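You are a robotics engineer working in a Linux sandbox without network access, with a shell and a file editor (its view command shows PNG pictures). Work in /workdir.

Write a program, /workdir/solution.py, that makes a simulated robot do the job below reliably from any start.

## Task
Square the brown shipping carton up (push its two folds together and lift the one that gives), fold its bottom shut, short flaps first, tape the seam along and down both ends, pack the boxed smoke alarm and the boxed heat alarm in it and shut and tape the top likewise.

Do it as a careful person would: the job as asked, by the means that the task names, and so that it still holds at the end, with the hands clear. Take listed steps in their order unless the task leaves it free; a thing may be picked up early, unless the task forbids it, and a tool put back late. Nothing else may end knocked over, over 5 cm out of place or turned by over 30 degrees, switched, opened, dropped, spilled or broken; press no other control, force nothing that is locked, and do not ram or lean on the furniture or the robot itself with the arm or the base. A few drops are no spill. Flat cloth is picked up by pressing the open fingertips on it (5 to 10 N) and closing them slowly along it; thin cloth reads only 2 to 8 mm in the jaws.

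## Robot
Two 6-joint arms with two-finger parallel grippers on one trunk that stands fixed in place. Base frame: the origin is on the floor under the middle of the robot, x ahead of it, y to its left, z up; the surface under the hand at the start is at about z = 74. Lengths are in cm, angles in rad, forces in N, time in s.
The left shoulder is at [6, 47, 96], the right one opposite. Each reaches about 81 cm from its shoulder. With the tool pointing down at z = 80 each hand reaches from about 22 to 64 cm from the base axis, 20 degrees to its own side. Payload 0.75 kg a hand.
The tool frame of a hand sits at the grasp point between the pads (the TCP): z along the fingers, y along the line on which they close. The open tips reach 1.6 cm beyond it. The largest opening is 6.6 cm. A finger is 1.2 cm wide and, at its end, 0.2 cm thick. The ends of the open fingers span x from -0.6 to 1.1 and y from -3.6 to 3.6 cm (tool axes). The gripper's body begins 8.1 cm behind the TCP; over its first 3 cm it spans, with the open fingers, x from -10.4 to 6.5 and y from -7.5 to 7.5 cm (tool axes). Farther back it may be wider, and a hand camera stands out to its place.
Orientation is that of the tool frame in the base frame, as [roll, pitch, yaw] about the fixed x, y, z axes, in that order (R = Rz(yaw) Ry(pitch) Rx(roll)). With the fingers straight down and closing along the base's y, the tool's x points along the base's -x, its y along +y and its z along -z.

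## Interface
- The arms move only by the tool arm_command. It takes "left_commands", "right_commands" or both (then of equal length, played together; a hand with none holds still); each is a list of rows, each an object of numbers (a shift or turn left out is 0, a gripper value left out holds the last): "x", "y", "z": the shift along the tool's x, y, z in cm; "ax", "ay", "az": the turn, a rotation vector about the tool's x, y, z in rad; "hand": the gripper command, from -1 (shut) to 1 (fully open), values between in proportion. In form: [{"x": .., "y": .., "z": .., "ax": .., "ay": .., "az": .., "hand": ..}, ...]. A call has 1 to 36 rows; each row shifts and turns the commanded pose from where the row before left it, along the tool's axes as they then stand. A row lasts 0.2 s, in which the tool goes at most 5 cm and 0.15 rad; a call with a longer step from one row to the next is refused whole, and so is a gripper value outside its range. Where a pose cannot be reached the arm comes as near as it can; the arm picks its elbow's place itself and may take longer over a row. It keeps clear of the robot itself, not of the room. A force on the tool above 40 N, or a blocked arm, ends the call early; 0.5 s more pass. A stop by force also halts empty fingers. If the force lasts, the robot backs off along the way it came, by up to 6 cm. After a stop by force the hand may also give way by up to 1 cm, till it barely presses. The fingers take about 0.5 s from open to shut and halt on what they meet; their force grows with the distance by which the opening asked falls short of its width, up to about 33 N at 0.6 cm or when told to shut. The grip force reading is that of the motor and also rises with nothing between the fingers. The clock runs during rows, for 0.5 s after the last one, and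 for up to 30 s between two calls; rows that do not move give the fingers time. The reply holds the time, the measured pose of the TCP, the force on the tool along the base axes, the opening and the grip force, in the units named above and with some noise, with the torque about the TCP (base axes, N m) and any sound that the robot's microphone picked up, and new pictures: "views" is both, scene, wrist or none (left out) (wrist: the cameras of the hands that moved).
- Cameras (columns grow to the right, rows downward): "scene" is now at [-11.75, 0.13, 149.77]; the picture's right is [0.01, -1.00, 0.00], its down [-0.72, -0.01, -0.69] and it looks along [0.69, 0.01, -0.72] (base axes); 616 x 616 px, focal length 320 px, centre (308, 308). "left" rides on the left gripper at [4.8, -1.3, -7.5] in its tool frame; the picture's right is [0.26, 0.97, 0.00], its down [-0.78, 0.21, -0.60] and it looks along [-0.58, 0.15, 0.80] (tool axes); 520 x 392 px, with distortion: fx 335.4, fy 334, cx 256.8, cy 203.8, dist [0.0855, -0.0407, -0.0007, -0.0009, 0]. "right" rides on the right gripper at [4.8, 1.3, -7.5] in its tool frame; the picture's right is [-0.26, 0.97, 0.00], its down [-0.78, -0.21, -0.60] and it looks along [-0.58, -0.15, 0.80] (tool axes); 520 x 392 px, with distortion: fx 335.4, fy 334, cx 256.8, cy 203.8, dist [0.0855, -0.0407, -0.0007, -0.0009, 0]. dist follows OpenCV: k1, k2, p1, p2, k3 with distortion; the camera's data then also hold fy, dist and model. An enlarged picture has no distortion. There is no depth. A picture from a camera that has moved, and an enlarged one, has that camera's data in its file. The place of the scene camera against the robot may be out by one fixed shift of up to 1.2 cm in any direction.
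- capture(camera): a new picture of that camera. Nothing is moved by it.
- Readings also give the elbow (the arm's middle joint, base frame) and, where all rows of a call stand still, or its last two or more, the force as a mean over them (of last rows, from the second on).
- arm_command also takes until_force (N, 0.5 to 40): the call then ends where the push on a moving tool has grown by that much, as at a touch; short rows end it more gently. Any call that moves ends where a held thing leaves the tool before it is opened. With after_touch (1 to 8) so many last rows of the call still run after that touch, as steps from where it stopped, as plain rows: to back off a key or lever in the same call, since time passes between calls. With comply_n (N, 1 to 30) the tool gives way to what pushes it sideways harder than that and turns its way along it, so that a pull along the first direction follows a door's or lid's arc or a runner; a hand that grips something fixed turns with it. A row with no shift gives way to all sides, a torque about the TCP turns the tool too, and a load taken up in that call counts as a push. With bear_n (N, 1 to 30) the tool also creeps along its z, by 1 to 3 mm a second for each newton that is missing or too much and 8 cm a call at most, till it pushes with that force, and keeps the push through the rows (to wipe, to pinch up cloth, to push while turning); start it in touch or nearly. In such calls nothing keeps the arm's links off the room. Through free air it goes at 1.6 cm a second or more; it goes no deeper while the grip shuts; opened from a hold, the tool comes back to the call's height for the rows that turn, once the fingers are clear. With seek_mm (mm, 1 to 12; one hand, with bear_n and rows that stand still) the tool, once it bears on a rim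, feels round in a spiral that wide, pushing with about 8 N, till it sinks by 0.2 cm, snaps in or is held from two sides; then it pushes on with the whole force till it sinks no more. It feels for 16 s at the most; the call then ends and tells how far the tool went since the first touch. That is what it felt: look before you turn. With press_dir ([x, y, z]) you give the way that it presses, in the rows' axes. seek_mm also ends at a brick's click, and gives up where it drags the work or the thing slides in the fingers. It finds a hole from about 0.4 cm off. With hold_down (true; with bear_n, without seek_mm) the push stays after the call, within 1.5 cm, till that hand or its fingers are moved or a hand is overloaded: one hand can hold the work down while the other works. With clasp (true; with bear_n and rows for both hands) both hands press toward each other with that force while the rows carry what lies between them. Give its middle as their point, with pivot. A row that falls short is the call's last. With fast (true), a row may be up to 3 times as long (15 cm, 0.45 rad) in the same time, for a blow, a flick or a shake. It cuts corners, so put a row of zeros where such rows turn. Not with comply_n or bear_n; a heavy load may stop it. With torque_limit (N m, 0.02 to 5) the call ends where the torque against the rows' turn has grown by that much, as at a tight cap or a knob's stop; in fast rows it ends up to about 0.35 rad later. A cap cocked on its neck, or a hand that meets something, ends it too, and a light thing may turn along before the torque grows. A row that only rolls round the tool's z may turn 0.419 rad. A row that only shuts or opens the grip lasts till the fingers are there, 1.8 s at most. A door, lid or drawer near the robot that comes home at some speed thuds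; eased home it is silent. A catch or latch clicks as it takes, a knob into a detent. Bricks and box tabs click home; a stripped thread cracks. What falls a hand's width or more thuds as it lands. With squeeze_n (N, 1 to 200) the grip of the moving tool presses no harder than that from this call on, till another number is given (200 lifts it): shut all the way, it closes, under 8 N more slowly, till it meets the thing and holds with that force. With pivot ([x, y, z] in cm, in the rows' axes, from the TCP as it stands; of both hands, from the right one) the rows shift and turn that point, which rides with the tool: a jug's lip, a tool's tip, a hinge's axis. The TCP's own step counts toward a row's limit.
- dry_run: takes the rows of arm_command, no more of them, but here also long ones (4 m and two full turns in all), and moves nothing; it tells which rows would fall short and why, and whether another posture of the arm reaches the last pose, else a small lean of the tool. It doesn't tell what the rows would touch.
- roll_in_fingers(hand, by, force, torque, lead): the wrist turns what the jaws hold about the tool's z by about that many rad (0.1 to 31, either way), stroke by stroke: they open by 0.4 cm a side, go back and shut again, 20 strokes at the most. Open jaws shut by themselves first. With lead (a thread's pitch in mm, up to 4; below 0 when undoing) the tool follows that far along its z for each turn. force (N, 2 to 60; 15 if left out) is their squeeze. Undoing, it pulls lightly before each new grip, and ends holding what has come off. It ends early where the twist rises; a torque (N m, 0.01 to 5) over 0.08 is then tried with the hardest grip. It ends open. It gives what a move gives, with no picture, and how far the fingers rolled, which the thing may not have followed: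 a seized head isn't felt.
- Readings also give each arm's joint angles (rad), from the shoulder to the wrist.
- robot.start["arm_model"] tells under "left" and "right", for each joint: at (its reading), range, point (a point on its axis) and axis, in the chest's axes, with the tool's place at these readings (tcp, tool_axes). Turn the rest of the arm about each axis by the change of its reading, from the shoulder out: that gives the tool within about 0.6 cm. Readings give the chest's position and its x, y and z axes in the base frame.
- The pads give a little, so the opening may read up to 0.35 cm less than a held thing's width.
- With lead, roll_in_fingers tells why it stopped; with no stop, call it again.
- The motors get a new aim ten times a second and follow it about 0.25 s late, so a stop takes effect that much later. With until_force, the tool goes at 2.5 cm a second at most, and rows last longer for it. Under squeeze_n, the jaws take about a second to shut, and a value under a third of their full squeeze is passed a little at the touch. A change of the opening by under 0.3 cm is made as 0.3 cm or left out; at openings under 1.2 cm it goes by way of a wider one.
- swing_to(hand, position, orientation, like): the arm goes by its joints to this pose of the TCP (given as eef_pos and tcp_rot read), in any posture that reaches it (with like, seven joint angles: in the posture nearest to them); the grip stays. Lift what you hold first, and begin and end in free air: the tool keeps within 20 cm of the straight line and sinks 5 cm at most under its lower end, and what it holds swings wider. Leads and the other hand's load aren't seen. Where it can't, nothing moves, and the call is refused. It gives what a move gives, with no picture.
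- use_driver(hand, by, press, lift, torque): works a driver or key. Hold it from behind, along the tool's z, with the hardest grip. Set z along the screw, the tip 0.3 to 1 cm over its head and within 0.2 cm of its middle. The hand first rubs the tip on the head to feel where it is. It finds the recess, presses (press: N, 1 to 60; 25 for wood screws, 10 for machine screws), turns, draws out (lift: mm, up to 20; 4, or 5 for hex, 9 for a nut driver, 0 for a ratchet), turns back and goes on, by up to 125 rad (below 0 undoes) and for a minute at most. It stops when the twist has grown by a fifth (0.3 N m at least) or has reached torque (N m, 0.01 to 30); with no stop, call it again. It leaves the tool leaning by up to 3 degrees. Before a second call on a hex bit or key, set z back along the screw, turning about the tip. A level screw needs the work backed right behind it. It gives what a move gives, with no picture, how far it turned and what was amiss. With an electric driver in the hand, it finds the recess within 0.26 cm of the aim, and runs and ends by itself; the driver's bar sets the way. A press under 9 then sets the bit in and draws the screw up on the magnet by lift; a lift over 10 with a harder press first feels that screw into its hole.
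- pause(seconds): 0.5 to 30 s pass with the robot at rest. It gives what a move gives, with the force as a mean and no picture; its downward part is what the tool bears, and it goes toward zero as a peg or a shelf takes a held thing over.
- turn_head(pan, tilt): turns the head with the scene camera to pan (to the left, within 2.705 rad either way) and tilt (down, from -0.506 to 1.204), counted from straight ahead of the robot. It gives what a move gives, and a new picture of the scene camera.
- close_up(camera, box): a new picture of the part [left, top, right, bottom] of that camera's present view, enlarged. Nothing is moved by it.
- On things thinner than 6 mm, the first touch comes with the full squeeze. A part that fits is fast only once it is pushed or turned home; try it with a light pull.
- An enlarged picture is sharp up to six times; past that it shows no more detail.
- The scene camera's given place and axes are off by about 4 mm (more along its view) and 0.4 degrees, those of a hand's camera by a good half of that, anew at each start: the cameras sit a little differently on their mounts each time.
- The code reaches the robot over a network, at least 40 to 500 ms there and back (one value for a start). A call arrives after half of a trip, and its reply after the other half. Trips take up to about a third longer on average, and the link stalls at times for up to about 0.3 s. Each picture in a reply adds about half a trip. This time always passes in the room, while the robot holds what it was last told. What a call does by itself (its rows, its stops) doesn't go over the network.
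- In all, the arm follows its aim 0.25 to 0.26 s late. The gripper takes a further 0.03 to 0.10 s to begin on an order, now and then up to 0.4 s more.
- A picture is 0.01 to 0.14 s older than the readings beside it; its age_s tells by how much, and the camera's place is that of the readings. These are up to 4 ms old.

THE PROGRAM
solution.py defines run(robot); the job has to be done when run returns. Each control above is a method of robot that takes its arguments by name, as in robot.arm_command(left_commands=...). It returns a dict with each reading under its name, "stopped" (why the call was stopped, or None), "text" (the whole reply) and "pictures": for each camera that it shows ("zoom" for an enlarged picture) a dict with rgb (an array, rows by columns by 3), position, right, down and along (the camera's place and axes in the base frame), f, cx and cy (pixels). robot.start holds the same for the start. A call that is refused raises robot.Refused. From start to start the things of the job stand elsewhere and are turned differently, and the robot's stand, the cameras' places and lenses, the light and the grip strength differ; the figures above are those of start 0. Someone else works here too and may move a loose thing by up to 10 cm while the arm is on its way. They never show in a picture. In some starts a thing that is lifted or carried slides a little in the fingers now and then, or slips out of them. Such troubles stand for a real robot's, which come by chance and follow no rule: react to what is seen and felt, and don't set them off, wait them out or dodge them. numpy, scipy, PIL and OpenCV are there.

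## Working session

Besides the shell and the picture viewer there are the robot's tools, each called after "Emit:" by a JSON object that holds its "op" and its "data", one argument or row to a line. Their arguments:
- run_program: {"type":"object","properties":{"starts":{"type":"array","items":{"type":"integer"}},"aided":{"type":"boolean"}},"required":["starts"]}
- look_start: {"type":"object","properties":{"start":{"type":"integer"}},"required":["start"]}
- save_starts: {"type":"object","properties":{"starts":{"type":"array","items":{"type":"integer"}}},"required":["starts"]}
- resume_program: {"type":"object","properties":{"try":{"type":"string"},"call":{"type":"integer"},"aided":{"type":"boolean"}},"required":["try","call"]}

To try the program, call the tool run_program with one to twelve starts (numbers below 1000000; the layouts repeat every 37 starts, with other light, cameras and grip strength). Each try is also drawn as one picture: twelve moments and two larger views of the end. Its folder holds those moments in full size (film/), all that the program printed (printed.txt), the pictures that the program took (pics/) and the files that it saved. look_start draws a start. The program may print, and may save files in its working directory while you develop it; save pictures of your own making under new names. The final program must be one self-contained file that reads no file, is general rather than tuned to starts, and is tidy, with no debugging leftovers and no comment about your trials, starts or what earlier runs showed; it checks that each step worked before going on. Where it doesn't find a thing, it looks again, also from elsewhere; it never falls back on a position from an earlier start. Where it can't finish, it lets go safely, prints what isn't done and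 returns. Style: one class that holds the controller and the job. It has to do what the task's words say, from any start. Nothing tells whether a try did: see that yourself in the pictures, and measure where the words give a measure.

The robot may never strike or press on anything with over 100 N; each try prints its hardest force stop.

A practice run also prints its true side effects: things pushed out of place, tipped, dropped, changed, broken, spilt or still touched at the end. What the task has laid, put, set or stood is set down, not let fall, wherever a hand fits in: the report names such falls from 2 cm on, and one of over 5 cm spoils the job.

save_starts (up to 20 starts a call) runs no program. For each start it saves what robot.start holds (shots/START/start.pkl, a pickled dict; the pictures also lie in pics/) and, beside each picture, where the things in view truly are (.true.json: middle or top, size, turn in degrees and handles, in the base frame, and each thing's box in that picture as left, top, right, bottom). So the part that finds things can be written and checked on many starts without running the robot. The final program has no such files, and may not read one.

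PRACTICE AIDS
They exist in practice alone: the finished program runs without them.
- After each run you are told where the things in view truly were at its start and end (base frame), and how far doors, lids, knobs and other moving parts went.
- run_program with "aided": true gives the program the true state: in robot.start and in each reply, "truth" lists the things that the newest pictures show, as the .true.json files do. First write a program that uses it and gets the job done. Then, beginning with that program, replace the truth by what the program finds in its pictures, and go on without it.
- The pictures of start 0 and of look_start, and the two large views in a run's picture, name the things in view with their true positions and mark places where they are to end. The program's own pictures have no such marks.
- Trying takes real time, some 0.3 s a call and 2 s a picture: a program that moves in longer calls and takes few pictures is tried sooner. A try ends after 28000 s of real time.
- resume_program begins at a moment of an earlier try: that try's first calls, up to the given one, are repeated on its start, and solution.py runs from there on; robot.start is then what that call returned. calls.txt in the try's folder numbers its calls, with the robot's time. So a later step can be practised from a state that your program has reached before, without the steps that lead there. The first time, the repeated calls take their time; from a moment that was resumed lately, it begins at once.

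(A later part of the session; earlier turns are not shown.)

```bash
cd /workdir && sed -n 330,640p src/e_job.py
```

```text
        self.move(**pair(0, 4))
        self.settle(*SIDE)
        self.move_both([pair(angle) for angle in np.linspace(0, 95, 16)], 1.5)
        self.note("short")
        self.move(1.5, right=[by_tip(angle) for angle in (80, 65, 50)] + [by_tip(50, off=3), by_rim(50).shifted(2 * UP)])
        self.settle("right")
        self.note("released")
        self.move(1.0, right=[by_rim(angle, np.interp(angle, [50, 90, 97], [0, 2.5, 5])) for angle in np.linspace(50, limit, 7)])
        self.move(left=[Aim.touching(carton.at(*point), carton.rot @ leaning("left", 45), TIP)
                        for point in ((lane, 11, 4), (lane, 16, 12))])
        self.note("wedge", carton.local(self.tool_point("right", vec(0, 3.4, 1.6))))
        return [by_rim(limit).shifted(carton.rot @ vec(0, *shift)) for shift in ((0, 1.5), (0, 4), (-5, 13))]

    def on_long_flap(self, hand, angle, radius, along, off):
        """A point on the near flap for the left hand, or on the far one for the right, toward the hand's end."""
        across, height = self.on_flap(FLANK - BOARD / 2, angle, radius, off)
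        return self.carton.at(-SIDE[hand] * across, SIDE[hand] * along, BOARD + height)

    def pinching(self, hand, grasp, angle, jaw=0.0, back=0.0):
        """A grasp of a long flap is given by how far along the seam it is, and by the hand's lean and roll."""
        along, lean, roll = grasp
        rot = self.carton.rot @ leaning(hand, lean, roll, SIDE[hand] * angle)
        return Aim(self.on_long_flap(hand, angle, 7.3, along, -BOARD / 2) - back * rot[:, 2], rot, jaw)

    def crease(self, grasp, angles, *hands):
        """Takes long flaps between the pads at the first angle and bends them through the others."""
        def at(*args):
            return {hand: self.pinching(hand, grasp, *args) for hand in hands}

        self.travel(**{hand: aim.shifted(5 * UP) for hand, aim in at(angles[0], 6, 7).items()})
        self.move(**at(angles[0], 6, 5))
        self.settle(*hands)
        self.move(1.5, **at(angles[0], 6))
        self.play({hand: [aim] * 3 for hand, aim in at(angles[0]).items()})
        self.note("pinched", [self.opening(hand) for hand in hands])
        if not all(0.12 < self.opening(hand) < 0.6 for hand in hands):
            raise Trouble("a long flap was missed")
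        self.move_both([at(angle) for angle in angles], 1.2)

    def spread_long_flaps(self, end):
        """Bends them outward, so that they stand in the way of neither a box nor the short flaps."""
        grasp = 7, 30, 0
        self.find_carton(end, is_open=True)
        self.crease(grasp, (0, -7, -15, -22, -15, -9), *SIDE)
        self.play({hand: [self.pinching(hand, grasp, -9, 3)] * 3 for hand in SIDE})
        self.move(2.0, **{hand: self.pinching(hand, grasp, -9, 3, 6) for hand in SIDE})
        self.go_home(*SIDE)
        self.note("spread")

    def fold_long_flap(self, hand, withdrawal=None):
        """Folds the hand's flap and leaves the hand on it.

        A flap that is merely pushed takes the light carton along. So it is bent between the pads,
        and then pressed down by the outer finger while the inner one stands before its rim.
        """
        carton, side = self.carton, SIDE[hand]
        grasp = 10.3, 64, 90 - 90 * side

        def pressing(angle, forward_lean, jaw, push):
            rot = carton.rot @ leaning(hand, *grasp[1:], side * forward_lean)
            return Aim.touching(self.on_long_flap(hand, angle, 6.1, 9.1, 0), rot,
                                TIP + side * vec(0.6, -jaw / 2, 0), jaw, -push * UP)

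        self.crease(grasp, range(-5, 61, 5), hand)
        self.note("long creased")
        self.move(1.0, **{hand: [pressing(61, 56, 1.3, 2), pressing(63, 40, 2.4, 3), pressing(66, 20, 3.8, 4),
                                 pressing(74, 0, 4.4, 4)]})
        self.note("long", carton.local(self.tool_point(hand, TIP)))
        if withdrawal:
            self.move(1.5, right=withdrawal)
        self.move(0.7, **{hand: [pressing(82, -6, 4.4, 6), pressing(90, -10, 4.4, 8)]})
        self.move(0.4, **{hand: [pressing(90, -10, jaw, 8) for jaw in (3.4, 2.4, 1.3)]})
        self.note("long shut", carton.local(self.tool_point(hand, TIP)))
        if self.miss(hand)[2] > 1.2:
            raise Trouble("a long flap did not go down")

    def fold_shut(self, end):
        """Leaves the long flaps ajar, as they spring back, with the short ones under them."""
        self.find_carton(end, is_open=True)
        self.fold_long_flap("left", self.fold_short_flaps(102 if end == "bottom" else 97))
        self.fold_long_flap("right")
        self.lift(12, *SIDE)
        self.go_home(*SIDE)
        self.note("folded")

    # ------------------------------------------------------------------------ taping

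    @staticmethod
    def gun_aim(place, height=0.0, jaw=0.0, weight=GUN_WEIGHT):
        """The right hand on the handle of the gun, which is that high over the place."""
        return Aim.touching(place.at(*GUN_MIDDLE) + height * UP, place.rot @ GUN_GRASP.rot,
                            (GUN_MIDDLE - GUN_GRASP.pos) @ GUN_GRASP.rot, jaw, weight * UP)

    def within_reach(self, gun):
        """The gun turned about its handle by as little as keeps the forearm's joint off its limit."""
        handle = gun.at(*GUN_GRASP.pos)
        for twist in (0, 6, 12, 18, -6, -12, -18):
            place = Place(handle + rz(twist) @ (gun.origin - handle), gun.yaw + twist)
            if joint_margin("right", [self.gun_aim(place, height) for height in (0, 7, 30)]) > 0.12:
                return place
        raise Trouble("the tape gun is out of reach")

    def take_gun(self, gun):
        place = self.within_reach(gun)
        hover, grasp = (self.gun_aim(place, height, 5.5, 0) for height in (7, 0))
        self.travel(right=hover.shifted(14 * UP))
        self.move(right=hover)
        self.settle("right")
        self.confirm("tape gun", gun_shape, gun)
        self.move(1.0, right=grasp)
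        self.settle("right")
        self.grip("right", HANDLE, self.return_gun)
        self.move(1.0, right=self.gun_aim(place, 6))
        self.move(right=self.gun_aim(place, 30))

    def return_gun(self):
        place = self.within_reach(self.gun_home)
        self.travel(right=self.gun_aim(place, 30))
        self.move(right=self.gun_aim(place, 3))
        self.settle("right")
        self.move(0.5, right=self.gun_aim(place, -0.2, weight=0))
        self.release("right", 5.5)
        self.move(2.0, right=self.aim["right"].shifted(20 * UP))
        self.go_home("right")

    @property
    def roller(self):
        return (GUN_ROLLER - self.gun_grasp.pos) @ self.gun_grasp.rot

    def rolling(self, along, height, tilt, force=(0, 0), frame=None):
        """The gun upright, tilted forward by `tilt`, its roller at that point of the seam's plane."""
        frame = frame or self.carton
        gun = frame.rot @ rx(-tilt) @ -np.eye(3)[::-1]
        push = frame.rot @ vec(0, *force)
        give = GUN_GIVE * (push @ gun[:, 1]) * gun[:, 1]
        aim = Aim.touching(frame.at(0, along, height) + give, gun @ self.gun_grasp.rot, self.roller, 0, push)
        weight = np.r_[GUN_WEIGHT * UP, np.cross(gun @ (GUN_MIDDLE - self.gun_grasp.pos), GUN_WEIGHT * UP) / 100]
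        return aim._replace(wrench=aim.wrench + weight)

    def measure_gun(self):
        """Holds the gun upright and edge on to the camera, and sees how it sits in the fingers."""
        self.gun_grasp = GUN_GRASP._replace(rot=ry(-GUN_SAG) @ GUN_GRASP.rot)
        self.travel(right=self.rolling(0, 0, 0, frame=Place(vec(38, -40, TABLE + 14), 51)))
        view = self.look(self.aim["right"].pos - 4 * UP, 21)
        self.gun_grasp, share = view.fit_grasp(gun_shape, self.measured("right"), self.gun_grasp)
        self.note("gun held", self.gun_grasp.pos, np.degrees(rotvec(self.gun_grasp.rot @ GUN_GRASP.rot.T)), share)
        if share < 0.25:
            raise Trouble("the tape gun is not in the hand")

    def roll(self, *legs, speed=0.8, limit=2.8):
        """Rolls through the legs; gives how far the roller ends from the last one (along, height)."""
        self.move(speed, right=[self.rolling(*leg) for leg in legs])
        aim = self.aim["right"]
        miss = (self.tool_point("right", self.roller) - aim.pos - aim.rot @ self.roller) @ self.carton.rot
        self.note("roll", np.round(legs[-1][:3], 1), miss)
        if np.linalg.norm(miss) > limit:
            raise Trouble("the roller left its track")
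        return miss[1:]

    def hold_from_side(self):
        def aim(x, y, z, push=0):
            return Aim.touching(self.carton.at(x, y, z), self.carton.rot @ rz(120) @ leaning("right", 40),
                                LOWER_CORNER, 0, -push * UP)

        self.lift(3, "left")
        self.move(left=self.aim["left"].shifted(self.carton.rot @ vec(0, 8, 6)))
        self.travel(left=aim(7, 9, 9))
        self.move(1.5, left=[aim(6, 4, 3), aim(6, 4, 0.6), aim(6, 4, 0.6, 12)])

    def roll_up(self):
        """Sticks the tape low on the first end wall and rolls up over its edge; gives the roller's place there."""
        wall, press = -END - ROLLER, (8, 0)
        start = self.rolling(wall - 3, 3, 0)
        self.travel(right=start.shifted(vec(-3, -10, 0)))
        self.move(2.0, right=[start, self.rolling(wall - 2, TAIL, -5)])
        self.settle("right")
        self.heard.clear()
        wall += self.roll((wall, TAIL, -5), (wall, TAIL, -5, press))[0]
        wall += self.roll((wall, TAIL, -5, press), (wall, -1.5, -5, press))[0]
        for height in np.arange(0, 3.7, 0.4):
            if self.roll((wall, height, -5, press), limit=7)[0] > 2:
                break
        if self.heard[-2:] != ["rip", "rip"]:
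            raise Trouble("the tape did not stick to the first end wall")
        top = ROLLER + 1.5 * BOARD
        top += self.roll((wall + 3.2, height, -5), (wall + 3.2, top, -5, (0, -8)))[1]
        return wall + END + ROLLER, top

    def roll_down(self, edge, top):
        """Rolls over the far edge and down the wall, and tilts the gun back until its blade cuts."""
        press = -8, 0
        for along in edge + np.arange(-0.5, 3, 0.5):
            if self.roll((along, top, 56, (0, -8)))[1] < -0.7:
                break
        self.note("far edge")
        wall, low = along + 0.3, top - ROLLER - 1.5 * BOARD + TAIL
        wall += self.roll((wall, top - 1.5, 62, (-4, -3)), (wall, top - 2.5, 65, press))[0]
        miss = self.roll((wall, low, 65, press))
        wall, low = vec(wall, low) + miss * vec(1, -1)
        self.heard.clear()
        for tilt in (56, *range(48, 20, -4)):
            self.roll((wall, low, tilt, (-5, 0)), limit=4)
            if "snap" in self.heard:
                break
        self.roll((wall + 1, low, tilt), (wall + 3, low, tilt), (wall + 3, 6, 30), speed=1.5)

    def lay_tape(self):
        self.measure_gun()
        middle, top = self.roll_up()
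        top += self.roll((middle - 3, top, -5, (1, -8)))[1]
        self.note("on top")
        self.hold_from_side()
        top += self.roll((middle + 5, top, 17, (1, -8)), (middle + 9, top, 35, (1, -8)))[1]
        top += self.roll((middle + END - 1.5, top, 50, (1, -8)), limit=4)[1]
        self.roll_down(middle + END, top)

    def hold_shut(self):
        """Presses both long flaps down with the open left fingertips, near the end of the seam."""
        def aim(height, push=0.0):
            return Aim.touching(self.carton.at(0, 7.5, 0.6 + height), self.carton.rot @ leaning("left", 35),
                                LOWER_CORNER, OPEN, -push * UP)

        self.travel(left=aim(12))
        self.move(1.2, left=[aim(5), aim(2.5, 5), aim(0, 9), aim(0, 12)])
        self.note("held shut", self.carton.local(self.tool_point("left", LOWER_CORNER)))

    def tape(self, end):
        self.slide(Place(vec(37.5, -14.5, HINGES[end]), 49), end)
        if self.is_taped(end):
            return self.tidy_gun()
        self.hold_shut()
        self.find_carton(end)
        self.take_gun(self.find_gun())
        self.lay_tape()
        self.lift(5, "left")
        self.go_home("left")
        self.move(right=self.rolling(0, 8, 30))
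        self.return_gun()
        if not self.is_taped(end):
            raise Trouble("the tape has a gap")
        self.tidy_gun()

    def tidy_gun(self):
        """Makes sure that the gun lies as it did at first."""
        for tries_left in (2, 1, 0):
            gun = self.find_gun()
            if gun.distance(self.gun_home) < 3.5 and abs(wrap(gun.yaw - self.gun_home.yaw)) < 22:
                return
            if tries_left:
                self.take_gun(gun)
                self.return_gun()
        raise Trouble("the tape gun is not back in its place")

    def is_taped(self, end):
        """Whether tape shows all along the seam and down the end wall that faces the camera."""
        self.find_carton(end)
        view = self.look(self.carton.origin, 18)
        strip = [(y, 1.5 * BOARD) for y in range(-11, 12)] + [(END, z) for z in (-1.5, -3, -4.5)]
        seen = [view.sample(view.evidence["tape"], np.array([self.carton.at(x, y, z) for x in (-1, 0, 1)])).mean()
                for y, z in strip]
        self.note("taped", np.round(seen, 1).min())
        return min(seen) > 0

    # ------------------------------------------------------------------------ the job

    def get_ready(self):
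        for hand in SIDE:
            self.swing(hand, self.reading(hand).shifted(UP))
        self.go_home(*SIDE)
        self.calibrate()
        self.gun_home = self.find_gun()

    def steps(self):
        return [("getting ready", self.get_ready),
                ("setting the boxes aside", lambda: self.persist(self.park_boxes, tries=6)),
                ("squaring the carton up", lambda: self.persist(self.square_up, tries=8)),
                ("standing the carton bottom up", self.stand_up),
                ("folding the bottom shut", lambda: self.fold_shut("bottom")),
                ("taping the bottom", lambda: self.persist(self.tape, "bottom")),
                ("turning the carton back", lambda: self.persist(self.slide, Place(vec(37.5, -5, HINGES["bottom"]), 0), "bottom")),
                ("turning the carton over", self.turn_over),
                ("packing the alarms", self.pack),
                ("folding the top shut", lambda: self.fold_shut("top")),
                ("taping the top", lambda: self.persist(self.tape, "top"))]

    def run(self):
        steps = self.steps()
        for index, (_, step) in enumerate(steps):
            try:
                step()
            except (Trouble, self.robot.Refused) as trouble:
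                print(f"Not done, because {trouble}: " + ", ".join(name for name, _ in steps[index:]) + ".")
                with suppress(Trouble, self.robot.Refused):
                    self.clear_hands()
                return


def run(robot):
    CartonPacker(robot).run()
```

```bash
cd /workdir && cat src/a_head.py src/b_things.py src/z_dev.py
```

```text
"""Erects a flat shipping carton, tapes its bottom, packs two boxed alarms and tapes its top.

Lengths are in cm, forces in N and angles in degrees, except for joint angles (rad).
A carton's frame has y along the seam, z up, and its origin in the middle of the
opening that faces up, level with the hinges of the short flaps.
"""
import re
from contextlib import suppress
from functools import partial
from itertools import cycle, product
from typing import NamedTuple, Optional

import cv2
import numpy as np
from scipy.optimize import least_squares, minimize
from scipy.spatial.transform import Rotation

SIDE = {"left": 1, "right": -1}
OTHER = {"left": "right", "right": "left"}
UP = np.array([0.0, 0.0, 1.0])
DOWN = np.diag([-1.0, 1.0, -1.0])  # fingers down, closing along y


class Trouble(Exception):
    """A step of the job did not work."""


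def vec(*values):
    return np.array(values, float)


def unit(v):
    return v / np.linalg.norm(v)


def turn(rotvec):
    return Rotation.from_rotvec(rotvec).as_matrix()


def rotvec(rot):
    return Rotation.from_matrix(rot).as_rotvec()


def rx(angle):
    return turn([np.radians(angle), 0, 0])


def ry(angle):
    return turn([0, np.radians(angle), 0])


def rz(angle):
    return turn([0, 0, np.radians(angle)])


def sin(angle):
    return np.sin(np.radians(angle))


def cos(angle):
    return np.cos(np.radians(angle))


def wrap(angle, period=360):
    return (angle + period / 2) % period - period / 2


class Place(NamedTuple):
    """An upright frame."""
    origin: np.ndarray
    yaw: float

    @property
    def rot(self):
        return rz(self.yaw)

    def at(self, x, y, z):
        return self.origin + self.rot @ vec(x, y, z)

    def local(self, point):
        return (point - self.origin) @ self.rot

    def raised(self, height):
        return Place(self.origin + height * UP, self.yaw)

    def toward(self, other, share):
        return Place(self.origin + share * (other.origin - self.origin),
                     self.yaw + share * (other.yaw - self.yaw))

    def distance(self, other):
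        return np.linalg.norm((other.origin - self.origin)[:2])


class Frame(NamedTuple):
    """The frame of a thing that need not be upright."""
    origin: np.ndarray
    rot: np.ndarray

    @classmethod
    def held(cls, pose, grasp):
        """From the pose of the tool, and from its pose in the thing's frame."""
        rot = pose.rot @ grasp.rot.T
        return cls(pose.pos - rot @ grasp.pos, rot)

    def local(self, point):
        return (point - self.origin) @ self.rot


# ---------------------------------------------------------------------------- the arms

SHOULDER = {"left": vec(6, 47, 96), "right": vec(6, -47, 96)}
JOINT_SIGN = {"left": vec(-1, 1, 1, -1, 1, -1), "right": np.ones(6)}
JOINT_LOW = vec(-3.054, -1.815, 0.035, -3.054, 0.1, -3.054)  # the wrist bends one way only
JOINT_HIGH = vec(3.054, 1.221, 3.106, 3.054, 2.199, 3.054)
UPPER_ARM, FOREARM, HAND = vec(5.96, 0, 30), 30.0, 19.98
STIFFNESS = vec(74, 270, 280, 74, 160, 11)  # N m / rad
FRICTION = vec(2.8, 0.6, 7.1, 3.8, 4.5, 2.6) / 1000  # rad by which a moving joint trails
SHOULDER_FRICTION = 0.029  # more of it, per metre that the hand reaches out
SAG = 9.2  # weight of the hand that the controller does not make up for
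OPEN = 6.6


def forward(hand, q):
    """TCP position, tool axes and Jacobian (m, rad) at the joint angles q."""
    upper = turn([0, 0, q[0]]) @ turn([0, q[1], 0])
    lower = upper @ turn([0, q[2], 0])
    rolled = lower @ turn([0, 0, q[3]])
    rot = rolled @ turn([0, q[4], 0]) @ turn([0, 0, q[5]])
    elbow = SHOULDER[hand] + upper @ UPPER_ARM
    wrist = elbow + FOREARM * lower[:, 2]
    tcp = wrist + HAND * rot[:, 2]
    axes = np.array([UP, upper[:, 1], upper[:, 1], lower[:, 2], rolled[:, 1], rot[:, 2]])
    pivots = np.array([SHOULDER[hand]] * 2 + [elbow] + [wrist] * 3)
    return tcp, rot, np.vstack([np.cross(axes, tcp - pivots).T / 100, axes.T])


def inverse(hand, pos, rot):
    """Joint angles for a pose; out of reach, the arm is stretched toward it."""
    wrist = pos - HAND * rot[:, 2] - SHOULDER[hand]
    upper, offset = np.linalg.norm(UPPER_ARM), np.arctan2(UPPER_ARM[0], UPPER_ARM[2])
    bend = np.arccos(np.clip((wrist @ wrist - upper ** 2 - FOREARM ** 2) / (2 * upper * FOREARM), -1, 1))
    waist = np.arctan2(wrist[1], wrist[0])
    shoulder = (np.arctan2(np.hypot(*wrist[:2]), wrist[2]) - offset
                - np.arctan2(FOREARM * np.sin(bend), upper + FOREARM * np.cos(bend)))
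    rest = (turn([0, 0, waist]) @ turn([0, shoulder + bend + offset, 0])).T @ rot
    return vec(waist, shoulder, bend + offset, np.arctan2(rest[1, 2], rest[0, 2]),
               np.arccos(np.clip(rest[2, 2], -1, 1)), np.arctan2(rest[2, 1], -rest[2, 0]))


class Aim(NamedTuple):
    """A pose of the TCP, the opening, and the force and torque (N m) to exert there."""
    pos: np.ndarray
    rot: np.ndarray
    jaw: Optional[float] = None
    wrench: np.ndarray = np.zeros(6)

    @classmethod
    def touching(cls, point, rot, tip, jaw=None, force=(0, 0, 0)):
        """Puts the tool's point `tip` at `point` and pushes there with `force`."""
        lever = rot @ tip
        return cls(point - lever, rot, jaw, np.r_[force, np.cross(lever, force) / 100])

    def shifted(self, shift):
        return self._replace(pos=self.pos + shift)

    def slack(self):
        return self._replace(wrench=np.zeros(6))

    def toward(self, other, share):
        return Aim(self.pos + share * (other.pos - self.pos),
                   self.rot @ turn(share * rotvec(self.rot.T @ other.rot)), other.jaw,
                   self.wrench + share * (other.wrench - self.wrench))

    def steps_to(self, other, shift, angle):
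        """How many rows it takes to the other aim, with the push changing gently, too."""
        return max(1, int(np.ceil(max(np.linalg.norm(other.pos - self.pos) / shift,
                                      np.linalg.norm(rotvec(self.rot.T @ other.rot)) / angle,
                                      np.linalg.norm((other.wrench - self.wrench)[:3]) / 4))))


def offset_pose(hand, pose, offset):
    """Where the tool is if the joints stand that far from those of the pose."""
    return Aim(*forward(hand, inverse(hand, pose.pos, pose.rot) + offset)[:2])


def joint_margin(hand, aims):
    """How far (rad) the arm keeps from its limits and from being stretched along these aims."""
    q = np.array([inverse(hand, aim.pos, aim.rot) for aim in aims])
    if len(q) > 1 and np.abs(np.diff(q, axis=0)).max() > np.pi:
        return -1.0
    return min((q - JOINT_LOW).min(), (JOINT_HIGH - q).min(), q[:, 2].min() - 0.3)


def hand_outline(jaw):
    """Points on the outside of the gripper, in its tool frame."""
    points = []
    for share in np.linspace(0, 1, 5):
        half, thick, z = 0.6 + 2.3 * share, 0.2 + 2.5 * share, 1.6 - 6.2 * share
        points += [(x * half, y * (jaw / 2 + t), z) for x in (-1, 1) for y in (-1, 1) for t in (0, thick)]
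    for xs, ys, zs in (((-2, 2), (-7.5, -4, 0, 4, 7.5), (-7.3, -9.8)), ((2, 6.3), (-2.5, 2.5), (-6.8, -9)),
                       ((-11.5, -8, -4), (-2.7, 2.7), (-9.7, -13.8)), ((-4, 3), (-3.5, 3.5), (-16, -23))):
        points += [(x, y, z) for x in xs for y in ys for z in zs]
    return np.array(points, float)


def leaning(hand, lean, roll=0, forward_lean=0):
    """Tool axes that lean toward the hand's own side; at roll 0 they close along x, camera below."""
    side = SIDE[hand]
    return ry(forward_lean) @ rx(-side * lean) @ rz(-side * (90 + roll)) @ DOWN


HOME = {hand: Aim(vec(30, side * 40, 112), leaning(hand, 20, -60)) for hand, side in SIDE.items()}

# ---------------------------------------------------------------------------- the things

TABLE, DECK, DECK_EDGE = 74.0, 83.3, 18.3  # the deck is the plate that carries the arms
BOARD = 0.35
LENGTH, WIDTH, HEIGHT, FLAP = 24.0, 17.0, 12.6, 8.6  # of the carton, inside
END, FLANK = LENGTH / 2 + BOARD, WIDTH / 2 + BOARD  # outer faces, from its middle
FLAT = LENGTH + WIDTH
TUBE = HEIGHT + 2 * FLAP - 0.2
HINGES = {"bottom": TABLE + 20.85, "top": TABLE + 12.43}  # of the short flaps, with that end up
BOX = vec(10.4, 5.2, 10.4)
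BOX_WEIGHT, GUN_WEIGHT = 1.7, 4.0
BOXES = {"smoke alarm": "red", "heat alarm": "blue"}

# The gun's frame: x from the handle to the roller, z along the roller; it travels toward -y.
GUN_MIDDLE, GUN_ROLLER = vec(0, 0, 2.9), vec(14.3, -5.15, 2.95)
ROLLER, TAIL = 1.05, -4.7  # its radius, and its height at the ends of a strip
HANDLE = 2.2  # as the jaws read it
GUN_GIVE = 0.2  # cm by which the roller yields to each newton, unseen by the joints
GUN_GRASP = Aim(vec(-4.2, -1.69, 2.7), ry(-45) @ DOWN @ rz(180))
GUN_SAG = 8  # by which it turns in the pads, until its handle lies against the palm

TIP = vec(0, 0, 1.6)
UPPER_CORNER, LOWER_CORNER = vec(-0.6, 0, 1.6), vec(0.6, 0, 1.6)  # of a leaning hand's tips


def clearance(points, place, size):
    """Distance of points from a cuboid that stands on `place`."""
    outside = np.abs(place.local(points) - size[2] / 2 * UP) - size / 2
    return (np.linalg.norm(np.maximum(outside, 0), axis=1) + np.minimum(outside.max(axis=1), 0)).min()

# ============================================================================ DEV
import sys, base64, json, pickle, time, traceback
np.set_printoptions(precision=2, suppress=True, linewidth=170)
STATE, FIRST, LAST, NOTES, LOUD = None, 0, 99, True, False
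#CONFIG


def fmt(x):
    if isinstance(x, Place): return '(%.1f %.1f %.1f|%.0f)' % (*x.origin, x.yaw)
    if isinstance(x, (float, np.floating)): return '%.2f' % x
    return str(x)


def log(*a, loud=False):
    s = ' '.join(map(fmt, a)); open('log.txt', 'a').write(s + '\n')
    if loud or LOUD: print(s)


class Counting:
    def __init__(self, robot, n):
        self._r, self.n, self.start, self.Refused, self.heard, self.T, self.pic = robot, n, robot.start, robot.Refused, [], {}, None

    def __getattr__(self, name):
        def call(**kw):
            self.n += 1
            r = getattr(self._r, name)(**kw)
            if r.get('pictures'):
                self.pic = next(iter(r['pictures'].values())); self.truth = r.get('truth') or []
                self.T = {t['name'].replace('brown shipping carton ', ''): t for t in self.truth}
            for l in r['text'].split('\n'):
                if l.startswith('heard'):
                    self.heard.append(l[7:])
                    if set(l[7:].replace(',', ' ').split()) - {'rip', 'snap'}: log('  HEARD', self.n, l[:100], loud=True)
                elif name not in ('dry_run', 'capture', 'close_up', 'turn_head') and not l.startswith(('hardest', 'stops so', 'time', 'left_', 'right_', 'chest', 'head', 'left joints', 'right joints', 'truth')) and l.strip():
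                    log('  TEXT', self.n, l[:110], loud='left the tool' not in l)
            return r
        return call


def true_place(T, name, guess):
    if name in BOXES:
        t = T['boxed ' + name]; return Place(vec(*t['centre'][:2], t['foot_top_z'][0]), guess.yaw + wrap(t['yaw'] - guess.yaw, 180))
    if name == 'tape gun':
        t = T['red tape gun']; return Place(vec(*t['centre'][:2], TABLE), t['yaw'])
    if name == 'carton': return true_carton(T, guess)
    t = T['inside']; p = Place(vec(*t['top'][:2], TABLE), t['yaw'] + 90)
    return Place(p.at(5.7, -8.5, 0), p.yaw)


class Dev(CartonPacker):
    def save(self, tag, **more):
        cam, name = self.robot.pic, 'g%03d_%s' % (self.robot.n, tag.replace(' ', '_'))
        cv2.imwrite(name + '.png', cam['rgb'][:, :, ::-1])
        json.dump({k: (v.tolist() if hasattr(v, 'tolist') else v) for k, v in cam.items() if k != 'rgb'} | {'truth': self.robot.truth, 'corr': self.correction.tolist(), 'tint': self.table_tint.tolist(), 'read': {k: v for k, v in self.reply.items() if k.startswith(('left', 'right'))}} | more, open(name + '.json', 'w'))

    def state(self):
        T = self.robot.T; g = lambda n, k='now': T.get(n, {}).get(k)
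        try: c = fmt(true_carton(T, self.carton))
        except Exception: c = ''
        r = lambda x: '-' if x is None else '%.0f' % x
        if 'back wall' in T and 'left wall' in T and abs(g('left wall', 'centre')[2] - 88.9) > 0.5 and (g('left bottom flap') or 0) < 5: c += ' %s %s' % (np.array(g('left wall', 'centre')), np.array(g('back wall', 'centre')))
        return f"| {c} wall {r(g('left wall'))} B {' '.join(r(g(n + ' bottom flap')) for n in ('left', 'right', 'front', 'back'))} T {' '.join(r(g(n + ' top flap')) for n in ('left', 'right', 'front', 'back'))}" + self.gun_state()

    def gun_state(self):
        t = self.robot.T.get('red tape gun')
        if not t or t['centre'][2] < 82 or 'handles' not in t: return ''
        try: K = true_carton(self.robot.T, self.carton)
        except Exception: return ''
        c, h = K.local(np.array(t['centre']))[0], K.local(np.array(t['handles'][0]))[0]
        return ' gun x %.1f tilt %s' % (c + (c - h) * 1.5, t.get('tilt'))

    def note(self, tag, *a, loud=False):
        s = ''
        if tag == 'seen':
            if isinstance(a[1], Place):
                self.save(a[0], place=[*a[1].origin, a[1].yaw])
                try:
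                    t = true_place(self.robot.T, a[0], a[1]); e = (a[1].origin - t.origin)[:2]; s = 'ERR %.2f %.2f %.1f' % (*e, wrap(a[1].yaw - t.yaw))
                    if a[0] in ('carton', 'lying carton'): s += ' ' + self.state()
                except Exception: pass
        elif tag == 'tip': self.save(tag)
        elif tag == 'still': self.save(tag, place=[*a[0].origin, a[0].yaw])
        elif tag not in ('roll', 'calibrated') and not tag.startswith('q ') and (NOTES is True or any(tag.startswith(n) for n in NOTES) or tag in ('end', 'failed', 'retry')):
            self.look(self.carton.origin if self.carton else vec(38, -10, 80), 30); self.save(tag); s = self.state()
        log(self.robot.n, tag, *a, ' '.join(self.robot.heard), s, loud=loud); self.robot.heard.clear()

    def checkpoint(self, tag):
        st = {k: v for k, v in self.__dict__.items() if k not in ('robot', 'reply', 'overview', 'put_back', 'gun_rest', 'rises')}
        plain = lambda v: ({'_t': type(v).__name__, 'v': tuple(v)} if isinstance(v, (Aim, Place)) else {k: plain(x) for k, x in v.items()} if isinstance(v, dict) else v)
        open('cp_%03d_%s.b64' % (self.robot.n, tag.replace(' ', '_')), 'wb').write(base64.b64encode(pickle.dumps((self.robot.n, plain(st)))))
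        log('==', self.robot.n, 't=%.0f' % self.reply['time'], tag)


def true_carton(T, guess):
    yaws = [np.degrees(np.arctan2(t['axis'][1], t['axis'][0])) for n, t in T.items() if 'flap' in n and n[0] in 'fb']
    yaws = yaws or [np.degrees(np.arctan2(t['axis'][1], t['axis'][0])) + 90 for n, t in T.items() if 'flap' in n]
    yaw = guess.yaw + np.mean([wrap(y + 90 - guess.yaw, 180) for y in yaws])
    walls = {n: np.array(T[n]['centre']) for n in ('left wall', 'right wall', 'back wall', 'brown shipping carton') if n in T}
    for a, b in (('left wall', 'right wall'), ('back wall', 'brown shipping carton')):
        if a in walls and b in walls: return Place((walls[a] + walls[b]) / 2, yaw)
    cs = []
    for n, w in walls.items():
        d = rz(yaw) @ (vec(0, 12.17, 0) if n[0] in 'lr' else vec(8.67, 0, 0))
        cs.append(min((w + d, w - d), key=lambda c: np.linalg.norm((c - guess.origin)[:2])))
    return Place(np.mean(cs, axis=0), yaw)


def run(robot):
    n, st = pickle.loads(base64.b64decode(STATE)) if STATE else (0, {})
    job = Dev(Counting(robot, n))
    rich = lambda v: ({'Aim': Aim, 'Place': Place}[v['_t']](*v['v']) if '_t' in v else {k: rich(x) for k, x in v.items()}) if isinstance(v, dict) else v
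    job.__dict__.update(rich(st))
    if 'gun_rest' in st: job.gun_home = job.gun_rest
    try:
        if 'custom' in globals(): return custom(job)
        for i, (name, step) in enumerate(job.steps()):
            if FIRST <= i <= LAST:
                job.checkpoint('%d %s' % (i, name)); step()
        job.checkpoint('%d end' % (LAST + 1)); job.note('end', loud=True)
    except Exception:
        log('FAILED', repr(sys.exc_info()[1])[:200], [f'{f.name}:{f.lineno}' for f in traceback.extract_tb(sys.exc_info()[2])][1:], loud=True); job.note('failed', loud=True)
```

```bash
cd /workdir && cat src/b_vision.py src/d_see.py
```

```text
# ---------------------------------------------------------------------------- seeing
# A shape is a function of the camera's place in the thing's own frame. It gives, for each
# colour, the convex solids of that colour as sets of points.

def cuboid(xs, ys, zs):
    return np.array(list(product(xs, ys, zs)), float)


SHUT_FINGERS = np.vstack([cuboid((-0.35, 0.35), (-0.1, 0.1), [1.6]), cuboid((-1.5, 1.5), (-1.35, 1.35), [-1.5])])

SEEN_TIP = vec(0, 0, 1.25)  # where a picture shows them to end
CAMERA_PLAY = vec(0.8, 0.8, 0.8, 0.006, 0.006, 0.006)  # how far the camera may be off (cm, rad) ...
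JOINT_PLAY = np.radians([0.5, 0.3, 0.4, 2, 2, 2])  # ... and the joints
# Where the fingertips are shown: x, distance to either side, z, lean and forward lean.
POSTURES = ((28, 30, 102, 0, 10), (26, 14, 94, 0, 25), (34, 12, 96, 0, 15), (36, 6, 92, 45, -5),
            (38, 8, 94, 50, -15), (26, 6, 98, 60, 20), (26, 26, 102, 60, 25), (38, 28, 92, 40, 35),
            (36, 30, 94, 35, -20), (26, 30, 102, 25, -10))


def box_shape(colour):
    x, y, z = BOX / vec(2, 2, 1)

    def shape(eye):
        sides = [cuboid([end], (-y, y), (0, z)) for end in (-x, x) if eye[0] / end > 1]
        return {colour: [cuboid((-x, x), (-y, y), (z - 2.2, z))] + sides}
    return shape


def cylinder(x, y, radius, zs):
    return np.array([(x + radius * cos(a), y + radius * sin(a), z) for z in zs for a in range(0, 360, 15)])


def gun_shape(eye):
    handle = np.array([(x, -1.69 + 1.2 * cos(a), 2.9 + 1.8 * sin(a)) for x in (-15.35, -2.2) for a in range(0, 360, 30)])
    roll, roller = cylinder(3.8, 0.92, 5.35, (0.55, 5.35)), cylinder(*GUN_ROLLER[:2], 1.1, (0.55, 5.35))
    edge_on = abs(unit(eye)[2]) < 0.3
    return {"red": [handle], "roll": [np.vstack([roll, roller]) if edge_on else roll]}


def tube_shape(eye, angle):
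    """The carton lying on a long wall, its short walls at that angle; flat, it has its middle at the origin."""
    angle = np.clip(angle, 0, 135)
    wall, out = WIDTH * vec(cos(angle), sin(angle)), BOARD * vec(-sin(angle), cos(angle))
    left, right, lift = vec(0, BOARD), vec(LENGTH, BOARD), vec(0, BOARD)
    section = [left - lift, right - lift, right - out, right + wall - out,
               right + wall + lift, left + wall + lift, left + wall + out, left + out]
    return {"card": [np.array([(x, FLAT / 2 - across, z) for across, z in section for x in (-TUBE / 2, TUBE / 2)])]}


def carton_shape(eye, bend, hinges):
    """The standing carton, its upper long flaps bent inward by that angle."""
    bend = np.clip(bend, -25, 90)
    rim = FLANK - FLAP * sin(bend)
    return {"card": [np.vstack([cuboid((-FLANK, FLANK), (-END, END), (TABLE - hinges, 1.2 * BOARD)),
                                cuboid((-rim, rim), (BOARD - END, END - BOARD), [BOARD + FLAP * cos(bend)])])]}


def tints(rgb):
    """Brightness, redness and yellowness of each pixel; shadows change only the first."""
    red, green, blue = cv2.split(np.log(cv2.GaussianBlur(rgb.astype(np.float32), (0, 0), 0.9) + 4))
    return np.dstack([np.maximum(red, blue), red - green, green - blue])


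class View:
    """A picture of the scene camera, whose place and axes are put right by `correction`."""

    def __init__(self, picture, correction, table_tint=np.zeros(3)):
        self.picture, self.tint = picture, tints(picture["rgb"]) - table_tint.astype(np.float32)
        self.correct(correction)
        light, red, yellow = cv2.split(self.tint)
        grey = np.clip(-5 * (red + yellow + 0.1), 0, 1) * (red > -0.35)
        doubt = 1 - grey * np.clip(0.1 - light, 0.6, 0.9)  # grey may be the robot, in front of the thing
        deck = self.mask([cuboid((0, DECK_EDGE), (-70, 70), [DECK])], 0, light.shape[::-1])
        glare = np.where((light + table_tint[0] > np.log(230)) & (yellow < -0.12), 0.2, -1)

        def evidence(excess):
            excess = np.clip(excess, -1, 1)
            return np.where(excess < 0, excess * doubt, excess)

        is_red, is_tape = (red - 0.6 * yellow - 0.3) / 0.15, np.minimum(yellow - 0.22, red - 0.15) / 0.06
        is_card = np.minimum((red + 0.6 * yellow - 0.06) / 0.03, -is_red)
        self.evidence = {"card": np.where(deck, -0.1, evidence(is_card)),
                         "red": np.maximum(evidence(is_red), glare),
                         "blue": np.maximum(evidence((-red - 0.38) / 0.1), glare),
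                         "tape": evidence(is_tape),
                         "roll": evidence(np.maximum(is_red, is_tape)),
                         "dark": np.clip(np.minimum(-5 * (light + 0.95), 8 * (red + 0.4)), -1, 1)}

    def correct(self, correction):
        self.position = self.picture["position"] + correction[:3]
        self.axes = turn(correction[3:]) @ np.array([self.picture[axis] for axis in ("right", "down", "along")])

    def pixels(self, points):
        seen = (points - self.position) @ self.axes.T
        return self.picture["f"] * seen[..., :2] / seen[..., 2:] + vec(self.picture["cx"], self.picture["cy"])

    def scale(self, point):
        """Pixels to the centimetre at that point."""
        return self.picture["f"] / ((point - self.position) @ self.axes[2])

    def sample(self, layer, points):
        columns, rows = np.clip(self.pixels(points), 0, vec(*layer.shape[1::-1]) - 1).astype(int).T
        return layer[rows, columns]

    def mask(self, solids, corner, size):
        mask = np.zeros(size[::-1], np.uint8)
        for solid in solids:
            outline = cv2.convexHull(np.round(16 * (self.pixels(solid) - corner - 0.5)).astype(np.int32))
            cv2.fillConvexPoly(mask, outline, 1, shift=4)
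        return mask

    def cover(self, shape, place, *form):
        """The evidence within a shape's outline, in square centimetres and as a share of it."""
        total, area, rot = 0.0, 1.0, place.rot
        for colour, solids in shape(place.local(self.position), *form).items():
            layer, solids = self.evidence[colour], [place.origin + solid @ rot.T for solid in solids]
            pixels = self.pixels(np.vstack(solids))
            low = np.clip(pixels.min(axis=0).astype(int) - 1, 0, np.array(layer.shape[::-1]) - 1)
            high = np.clip(pixels.max(axis=0).astype(int) + 2, low + 1, layer.shape[::-1])
            mask = self.mask(solids, low, high - low)
            total += float((layer[low[1]:high[1], low[0]:high[0]] * mask).sum())
            area += cv2.countNonZero(mask)
        return total / self.scale(place.origin) ** 2, total / area

    def climb(self, shape, posed, count):
        """The values near zero at which `posed` puts the shape over the most evidence."""
        values = np.zeros(count)
        for size in (2, -0.6, 0.3):
            simplex = values + size * np.eye(count + 1, count, -1)
            values = minimize(lambda values: -self.cover(shape, *posed(values))[0], values, method="Nelder-Mead",
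                              options={"initial_simplex": simplex, "xatol": 0.03, "fatol": 0.3}).x
        return values

    def fit(self, shape, guess, *form):
        """The best place near the guess and the best form, and their share of evidence."""
        def posed(values):
            return (Place(guess.at(*values[:2], 0), guess.yaw + 4 * values[2]), *(form + 4 * values[3:]))

        best = posed(self.climb(shape, posed, 3 + len(form)))
        return (*best, self.cover(shape, *best)[1])

    def fit_grasp(self, shape, pose, grasp):
        """How a thing sits between pads that close along its y, and the share of evidence."""
        def slid(values):
            return Aim(grasp.pos + vec(values[0], 0, values[1]), ry(3 * values[2]) @ grasp.rot)

        best = slid(self.climb(shape, lambda values: [Frame.held(pose, slid(values))], 3))
        return best, self.cover(shape, Frame.held(pose, best))[1]

    def search(self, shape, spots, yaws, forms):
        """The likeliest place and form of a shape whose first solid is over one of the spots."""
        guesses = []
        for form in forms:
            colour, solids = next(iter(shape(UP, *form).items()))
            middle = solids[0].mean(axis=0)
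            layer = cv2.dilate(self.evidence[colour], np.ones((5, 5)))
            guesses += [(Place(spot - rz(yaw) @ (middle * vec(1, 1, 0)), yaw), *form) for yaw in yaws
                        for spot in spots[self.sample(layer, spots + middle[2] * UP) > 0.5]]
        guesses = sorted(guesses, key=lambda guess: -self.cover(shape, *guess)[0])[:5]
        fits = [self.fit(shape, *guess)[:-1] for guess in guesses]
        return max(fits, key=lambda fit: self.cover(shape, *fit)[0], default=None)

    def fingertips(self, pose):
        """The pixel at which the tips of a hand's shut fingers are seen, and how clearly."""
        tip = pose.pos + pose.rot @ TIP
        radius, reach = (int(size * self.scale(tip)) for size in (1.6, 3.5))
        corner = self.pixels(tip).astype(int) - radius
        disc = cv2.circle(np.zeros((2 * radius + 1,) * 2, np.float32), (radius, radius), radius, 1, -1)
        fingers = self.mask([pose.pos + SHUT_FINGERS @ pose.rot.T], corner, disc.shape)
        template = disc * (fingers - fingers[disc > 0].mean()).astype(np.float32)
        window = cv2.getRectSubPix(self.evidence["dark"], (2 * (radius + reach) + 1,) * 2,
                                   tuple(map(float, corner + radius)))
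        _, match, _, found = cv2.minMaxLoc(cv2.matchTemplate(window, template, cv2.TM_CCORR))
        return self.pixels(tip) + found - reach, match / np.abs(template).sum()

    # ------------------------------------------------------------------------ looking

    def look(self, centre=None, size=0):
        """The scene, or so many centimetres all round a point of it."""
        if centre is None or self.overview is None:
            picture = self.robot.capture(camera="scene")["pictures"]["scene"]
            self.overview = View(picture, self.correction, self.table_tint)
        if centre is None:
            return self.overview
        limit = vec(*self.overview.tint.shape[1::-1])
        half = min(size * self.overview.scale(centre), limit.min() / 2)
        middle = np.clip(self.overview.pixels(centre), half, limit - half)
        box = np.r_[middle - half, middle + half].astype(int).tolist()
        return View(self.robot.close_up(camera="scene", box=box)["pictures"]["zoom"], self.correction, self.table_tint)

    def look_at(self, shape, place, *form):
        points = np.vstack(sum(shape(UP, *form).values(), []))
        low, high = points.min(axis=0), points.max(axis=0)
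        return self.look(place.at(*(low + high) / 2), np.linalg.norm(high - low) / 2 + 7)

    def face(self, pan=0.0, tilt=1.1):
        self.reply = self.robot.turn_head(pan=pan, tilt=tilt)
        self.overview = View(self.reply["pictures"]["scene"], self.correction, self.table_tint)

    def edge_on(self, hand, point, lean, forward_lean):
        """Shut fingertips at that point, turned so that the scene camera sees their sharp outline."""
        along = leaning(hand, lean, 0, forward_lean)[:, 2]
        closing = unit(np.cross(along, point - self.overview.position))
        return Aim.touching(point, np.column_stack([np.cross(closing, along), closing, along]), TIP, 0)

    def sight_fingertips(self):
        """Shows the fingertips to the scene camera in many postures; gives the clear sightings."""
        sightings = []
        for x, spread, z, *leans in POSTURES:
            middle = vec(x, -8, z)
            self.travel(**{hand: self.edge_on(hand, middle + vec(0, side * spread, 0), *leans)
                           for hand, side in SIDE.items()})
            view = self.look(middle, spread + 8)
            for hand in SIDE:
                pixel, match = view.fingertips(self.reading(hand))
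                self.note("tip", hand, self.tool_point(hand, TIP), (pixel - view.pixels(self.tool_point(hand, TIP))) / view.scale(middle), match)
                if match > 0.75:
                    sightings.append((hand, self.reading(hand), view, pixel))
        self.go_home(*SIDE)
        return sightings

    def calibrate(self):
        """Learns the table's colour, how the camera sits and how far the joints stand from what they read."""
        self.face()
        tint = self.overview.sample(self.overview.tint, cuboid(range(28, 54), range(-70, 10), [TABLE]))
        tint = tint[tint[:, 2] > 0.6 * np.percentile(tint[:, 2], 60)]
        self.table_tint = np.median(tint[tint[:, 1] < np.percentile(tint[:, 1], 20) + 0.03], axis=0)

        def misses(values):
            self.correction = values[:6] * CAMERA_PLAY
            self.offset = dict(zip(SIDE, values[6:].reshape(2, 6) * JOINT_PLAY))
            for hand, reading, view, pixel in sightings:
                view.correct(self.correction)
                pose = offset_pose(hand, reading, self.offset[hand])
                tip = pose.pos + pose.rot @ SEEN_TIP
                yield (view.pixels(tip) - pixel) / view.scale(tip)

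        def errors(values):
            spreads = np.ravel(list(misses(values))) / 0.12
            return np.r_[spreads / (1 + spreads ** 2 / 4) ** 0.25, values]

        sightings = []
        for _ in range(3):
            self.offset = {hand: np.zeros(6) for hand in SIDE}
            sightings += self.sight_fingertips()
            for limit in (1.0, 0.5, 0.5):
                values = least_squares(errors, np.zeros(18)).x
                sightings = [seen for seen, miss in zip(sightings, list(misses(values))) if np.hypot(*miss) < limit]
            self.note("calibrated", len(sightings), self.correction * np.repeat([1, 57.3], 3), *[57.3 * o for o in self.offset.values()], np.std(list(misses(values))))
            if all(sum(seen[0] == hand for seen in sightings) >= 7 for hand in SIDE):
                self.overview = None
                return
        raise Trouble("the fingertips were not seen clearly")

    def find(self, name, shape, spots, yaws, forms=((),), guess=None):
        """Looks for a thing where it is expected, then all over, then with the head turned; gives place and form."""
        for gaze in ((), (), (0.35, 0.95), (-0.45, 0.95)):
            if gaze:
                self.face(*gaze)
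            guess = guess or self.look().search(shape, spots, yaws, forms)
            *found, share = self.look_at(shape, *guess).fit(shape, *guess) if guess else [0]
            if gaze:
                self.face()
            self.note("seen", name, *found[:1], share, *found[1:])
            if share > 0.3 and found[0].distance(guess[0]) < 5:
                return found
            guess = None
        raise Trouble(f"the {name} was not found")

    def confirm(self, name, shape, place):
        """Checks that a thing is where it was found, as far as the hands next to it let that be seen."""
        view = self.look_at(shape, place)
        best = view.fit(shape, place)[0]
        (area, share), (best_area, _) = view.cover(shape, place), view.cover(shape, best)
        self.note("still", place, best, area, best_area, share)
        if share < 0.05 or best_area > min(1.1 * area + 2, area + 25) and best.distance(place) > 0.5:
            raise Trouble(f"the {name} has been moved")

    def find_box(self, name):
        spots = np.vstack([cuboid(range(-14, 18, 2), range(-24, 24, 2), [DECK]),
                           cuboid(range(20, 72, 2), range(-44, 42, 2), [TABLE])])
        return self.find(name, box_shape(BOXES[name]), spots, range(0, 180, 30))[0]

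    def find_gun(self):
        spots = cuboid(range(20, 64, 2), range(-80, -28, 2), [TABLE])
        return self.find("tape gun", gun_shape, spots, range(-180, 180, 20))[0]

    def find_tube(self, guess=None):
        """The place of the lying carton, and the angle of its short walls."""
        spots = cuboid(range(24, 60, 4), range(-44, 24, 4), [TABLE])
        tube, angle = self.find("lying carton", tube_shape, spots, range(-45, 46, 15), [[2], [25], [55], [88]], guess)
        return tube, np.clip(angle, 0, 135)

    def find_carton(self, end, is_open=False):
        """Notes where the carton stands with that end up; gives the shape that it has."""
        spots = cuboid(range(22, 60, 3), range(-36, 20, 3), [HINGES[end]])
        shape, bend = partial(carton_shape, hinges=HINGES[end]), 0 if is_open else 62
        place = self.carton._replace(origin=np.r_[self.carton.origin[:2], HINGES[end]])
        self.carton, bend = self.find("carton", shape, spots, place.yaw + np.arange(-45, 46, 15), [[bend]], (place, bend))
        return partial(shape, bend=bend)
```

```bash
cd /workdir && ls runs/102_start11 | head -50; sed -n '/== 83/,$p' runs/102_start11/log.txt | cut -c1-170 | head -30; sed -n 84,105p runs/102_start11/calls.txt | cut -c1-260
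```

```text
calls.txt
cp_000_0_getting_ready.b64
cp_027_1_setting_the_boxes_aside.b64
cp_083_2_squaring_the_carton_up.b64
film
film.png
g006_tip.json
g006_tip.png
g008_tip.json
g008_tip.png
g010_tip.json
g010_tip.png
g012_tip.json
g012_tip.png
g014_tip.json
g014_tip.png
g016_tip.json
g016_tip.png
g018_tip.json
g018_tip.png
g020_tip.json
g020_tip.png
g022_tip.json
g022_tip.png
g024_tip.json
g024_tip.png
g027_tape_gun.json
g027_tape_gun.png
g029_smoke_alarm.json
g029_smoke_alarm.png
g031_heat_alarm.json
g031_heat_alarm.png
g034_still.json
g034_still.png
g045_smoke_alarm.json
g045_smoke_alarm.png
g047_heat_alarm.json
g047_heat_alarm.png
g051_still.json
g051_still.png
g055_retry.json
g055_retry.png
g060_smoke_alarm.json
g060_smoke_alarm.png
g062_heat_alarm.json
g062_heat_alarm.png
g067_still.json
g067_still.png
g081_smoke_alarm.json
g081_smoke_alarm.png
== 83 t=120 2 squaring the carton up
85 seen tape gun (46.4 -54.0 74.0|4) 0.93  ERR -0.98 -0.18 -0.5
87 seen lying carton (37.7 -19.5 74.0|9) 0.93 -2.77  ERR -0.10 -0.21 -0.9 |  wall - B - - - 0 T - - - 0
90 still (37.7 -19.5 74.0|9) (37.9 -19.5 74.0|8) 767.49 768.52 0.73  
96 seen lying carton (37.7 -19.5 74.0|9) 0.93 -1.21  ERR -0.10 -0.20 -0.9 |  wall - B - - - 0 T - - - 0
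99 still (37.7 -19.5 74.0|9) (37.9 -19.4 74.0|8) 764.43 765.69 0.73  
105 seen lying carton (37.7 -19.5 74.0|9) 0.93 -1.72  ERR -0.11 -0.23 -0.8 |  wall - B - - - 0 T - - - 0
108 still (37.7 -19.5 74.0|9) (37.9 -19.5 74.0|8) 768.81 770.16 0.73  
115 seen lying carton (37.3 -17.9 74.0|11) 0.92 -10.18  ERR -0.02 -0.07 -0.2 |  wall - B - - - 0 T - - - 0
118 still (37.3 -17.9 74.0|11) (37.5 -17.9 74.0|10) 751.20 752.91 0.72  
124 seen lying carton (37.3 -17.9 74.0|11) 0.92 -8.89  ERR -0.03 -0.08 -0.2 |  wall - B - - - 0 T - - - 0
127 still (37.3 -17.9 74.0|11) (37.5 -17.9 74.0|10) 752.75 754.55 0.72  
133 seen lying carton (37.3 -18.0 74.0|11) 0.92 -11.15  ERR -0.02 -0.10 -0.2 |  wall - B - - - 0 T - - - 0
136 still (37.3 -18.0 74.0|11) (37.5 -17.9 74.0|10) 752.18 753.84 0.72  
142 seen lying carton (37.3 -17.9 74.0|11) 0.92 -11.37  ERR 0.02 -0.06 -0.4 |  wall - B - - - 0 T - - - 0
145 still (37.3 -17.9 74.0|11) (37.5 -17.9 74.0|10) 753.23 754.09 0.72  
150 retry square_up the flat carton could not be laid out  |  wall - B - - - 0 T - - - 0
152 seen tape gun (46.4 -54.0 74.0|4) 0.94  ERR -0.97 -0.19 -0.8
154 seen lying carton (37.3 -17.9 74.0|11) 0.92 -3.69  ERR 0.01 -0.07 -0.3 |  wall - B - - - 0 T - - - 0
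157 still (37.3 -17.9 74.0|11) (37.5 -17.9 74.0|10) 753.81 755.17 0.72  
163 seen lying carton (37.3 -18.0 74.0|11) 0.92 -2.31  ERR -0.04 -0.11 -0.1 |  wall - B - - - 0 T - - - 0
166 still (37.3 -18.0 74.0|11) (37.5 -17.9 74.0|10) 752.30 754.40 0.72  
172 seen lying carton (37.3 -18.0 74.0|11) 0.92 -6.55  ERR -0.01 -0.10 -0.2 |  wall - B - - - 0 T - - - 0
175 still (37.3 -18.0 74.0|11) (37.5 -17.9 74.0|10) 762.10 763.10 0.73  
181 seen lying carton (37.3 -18.0 74.0|11) 0.92 -6.08  ERR -0.04 -0.12 -0.1 |  wall - B - - - 0 T - - - 0
184 still (37.3 -18.0 74.0|11) (37.5 -17.9 74.0|10) 762.71 764.24 0.73  
190 seen lying carton (37.3 -17.9 74.0|11) 0.92 -3.81  ERR -0.03 -0.08 -0.2 |  wall - B - - - 0 T - - - 0
193 still (37.3 -17.9 74.0|11) (37.5 -17.9 74.0|10) 756.71 758.32 0.72  
199 seen lying carton (37.4 -18.0 74.0|11) 0.92 -1.31  ERR 0.04 -0.13 -0.4 |  wall - B - - - 0 T - - - 0
202 still (37.4 -18.0 74.0|11) (37.5 -17.9 74.0|10) 758.76 760.00 0.72  
84 120.9 s capture
85 121.9 s close_up
86 122.1 s capture
87 122.6 s close_up
88 126.7 s arm_command
89 128.2 s arm_command
90 128.2 s close_up
91 129.8 s arm_command
92 132.8 s arm_command
93 135.6 s arm_command
94 139.2 s arm_command
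95 139.3 s capture
96 139.8 s close_up
97 143.9 s arm_command
98 145.3 s arm_command
99 145.4 s close_up
100 147.0 s arm_command
101 150.0 s arm_command
102 152.9 s arm_command
103 156.5 s arm_command
104 156.6 s capture
105 157.1 s close_up
```

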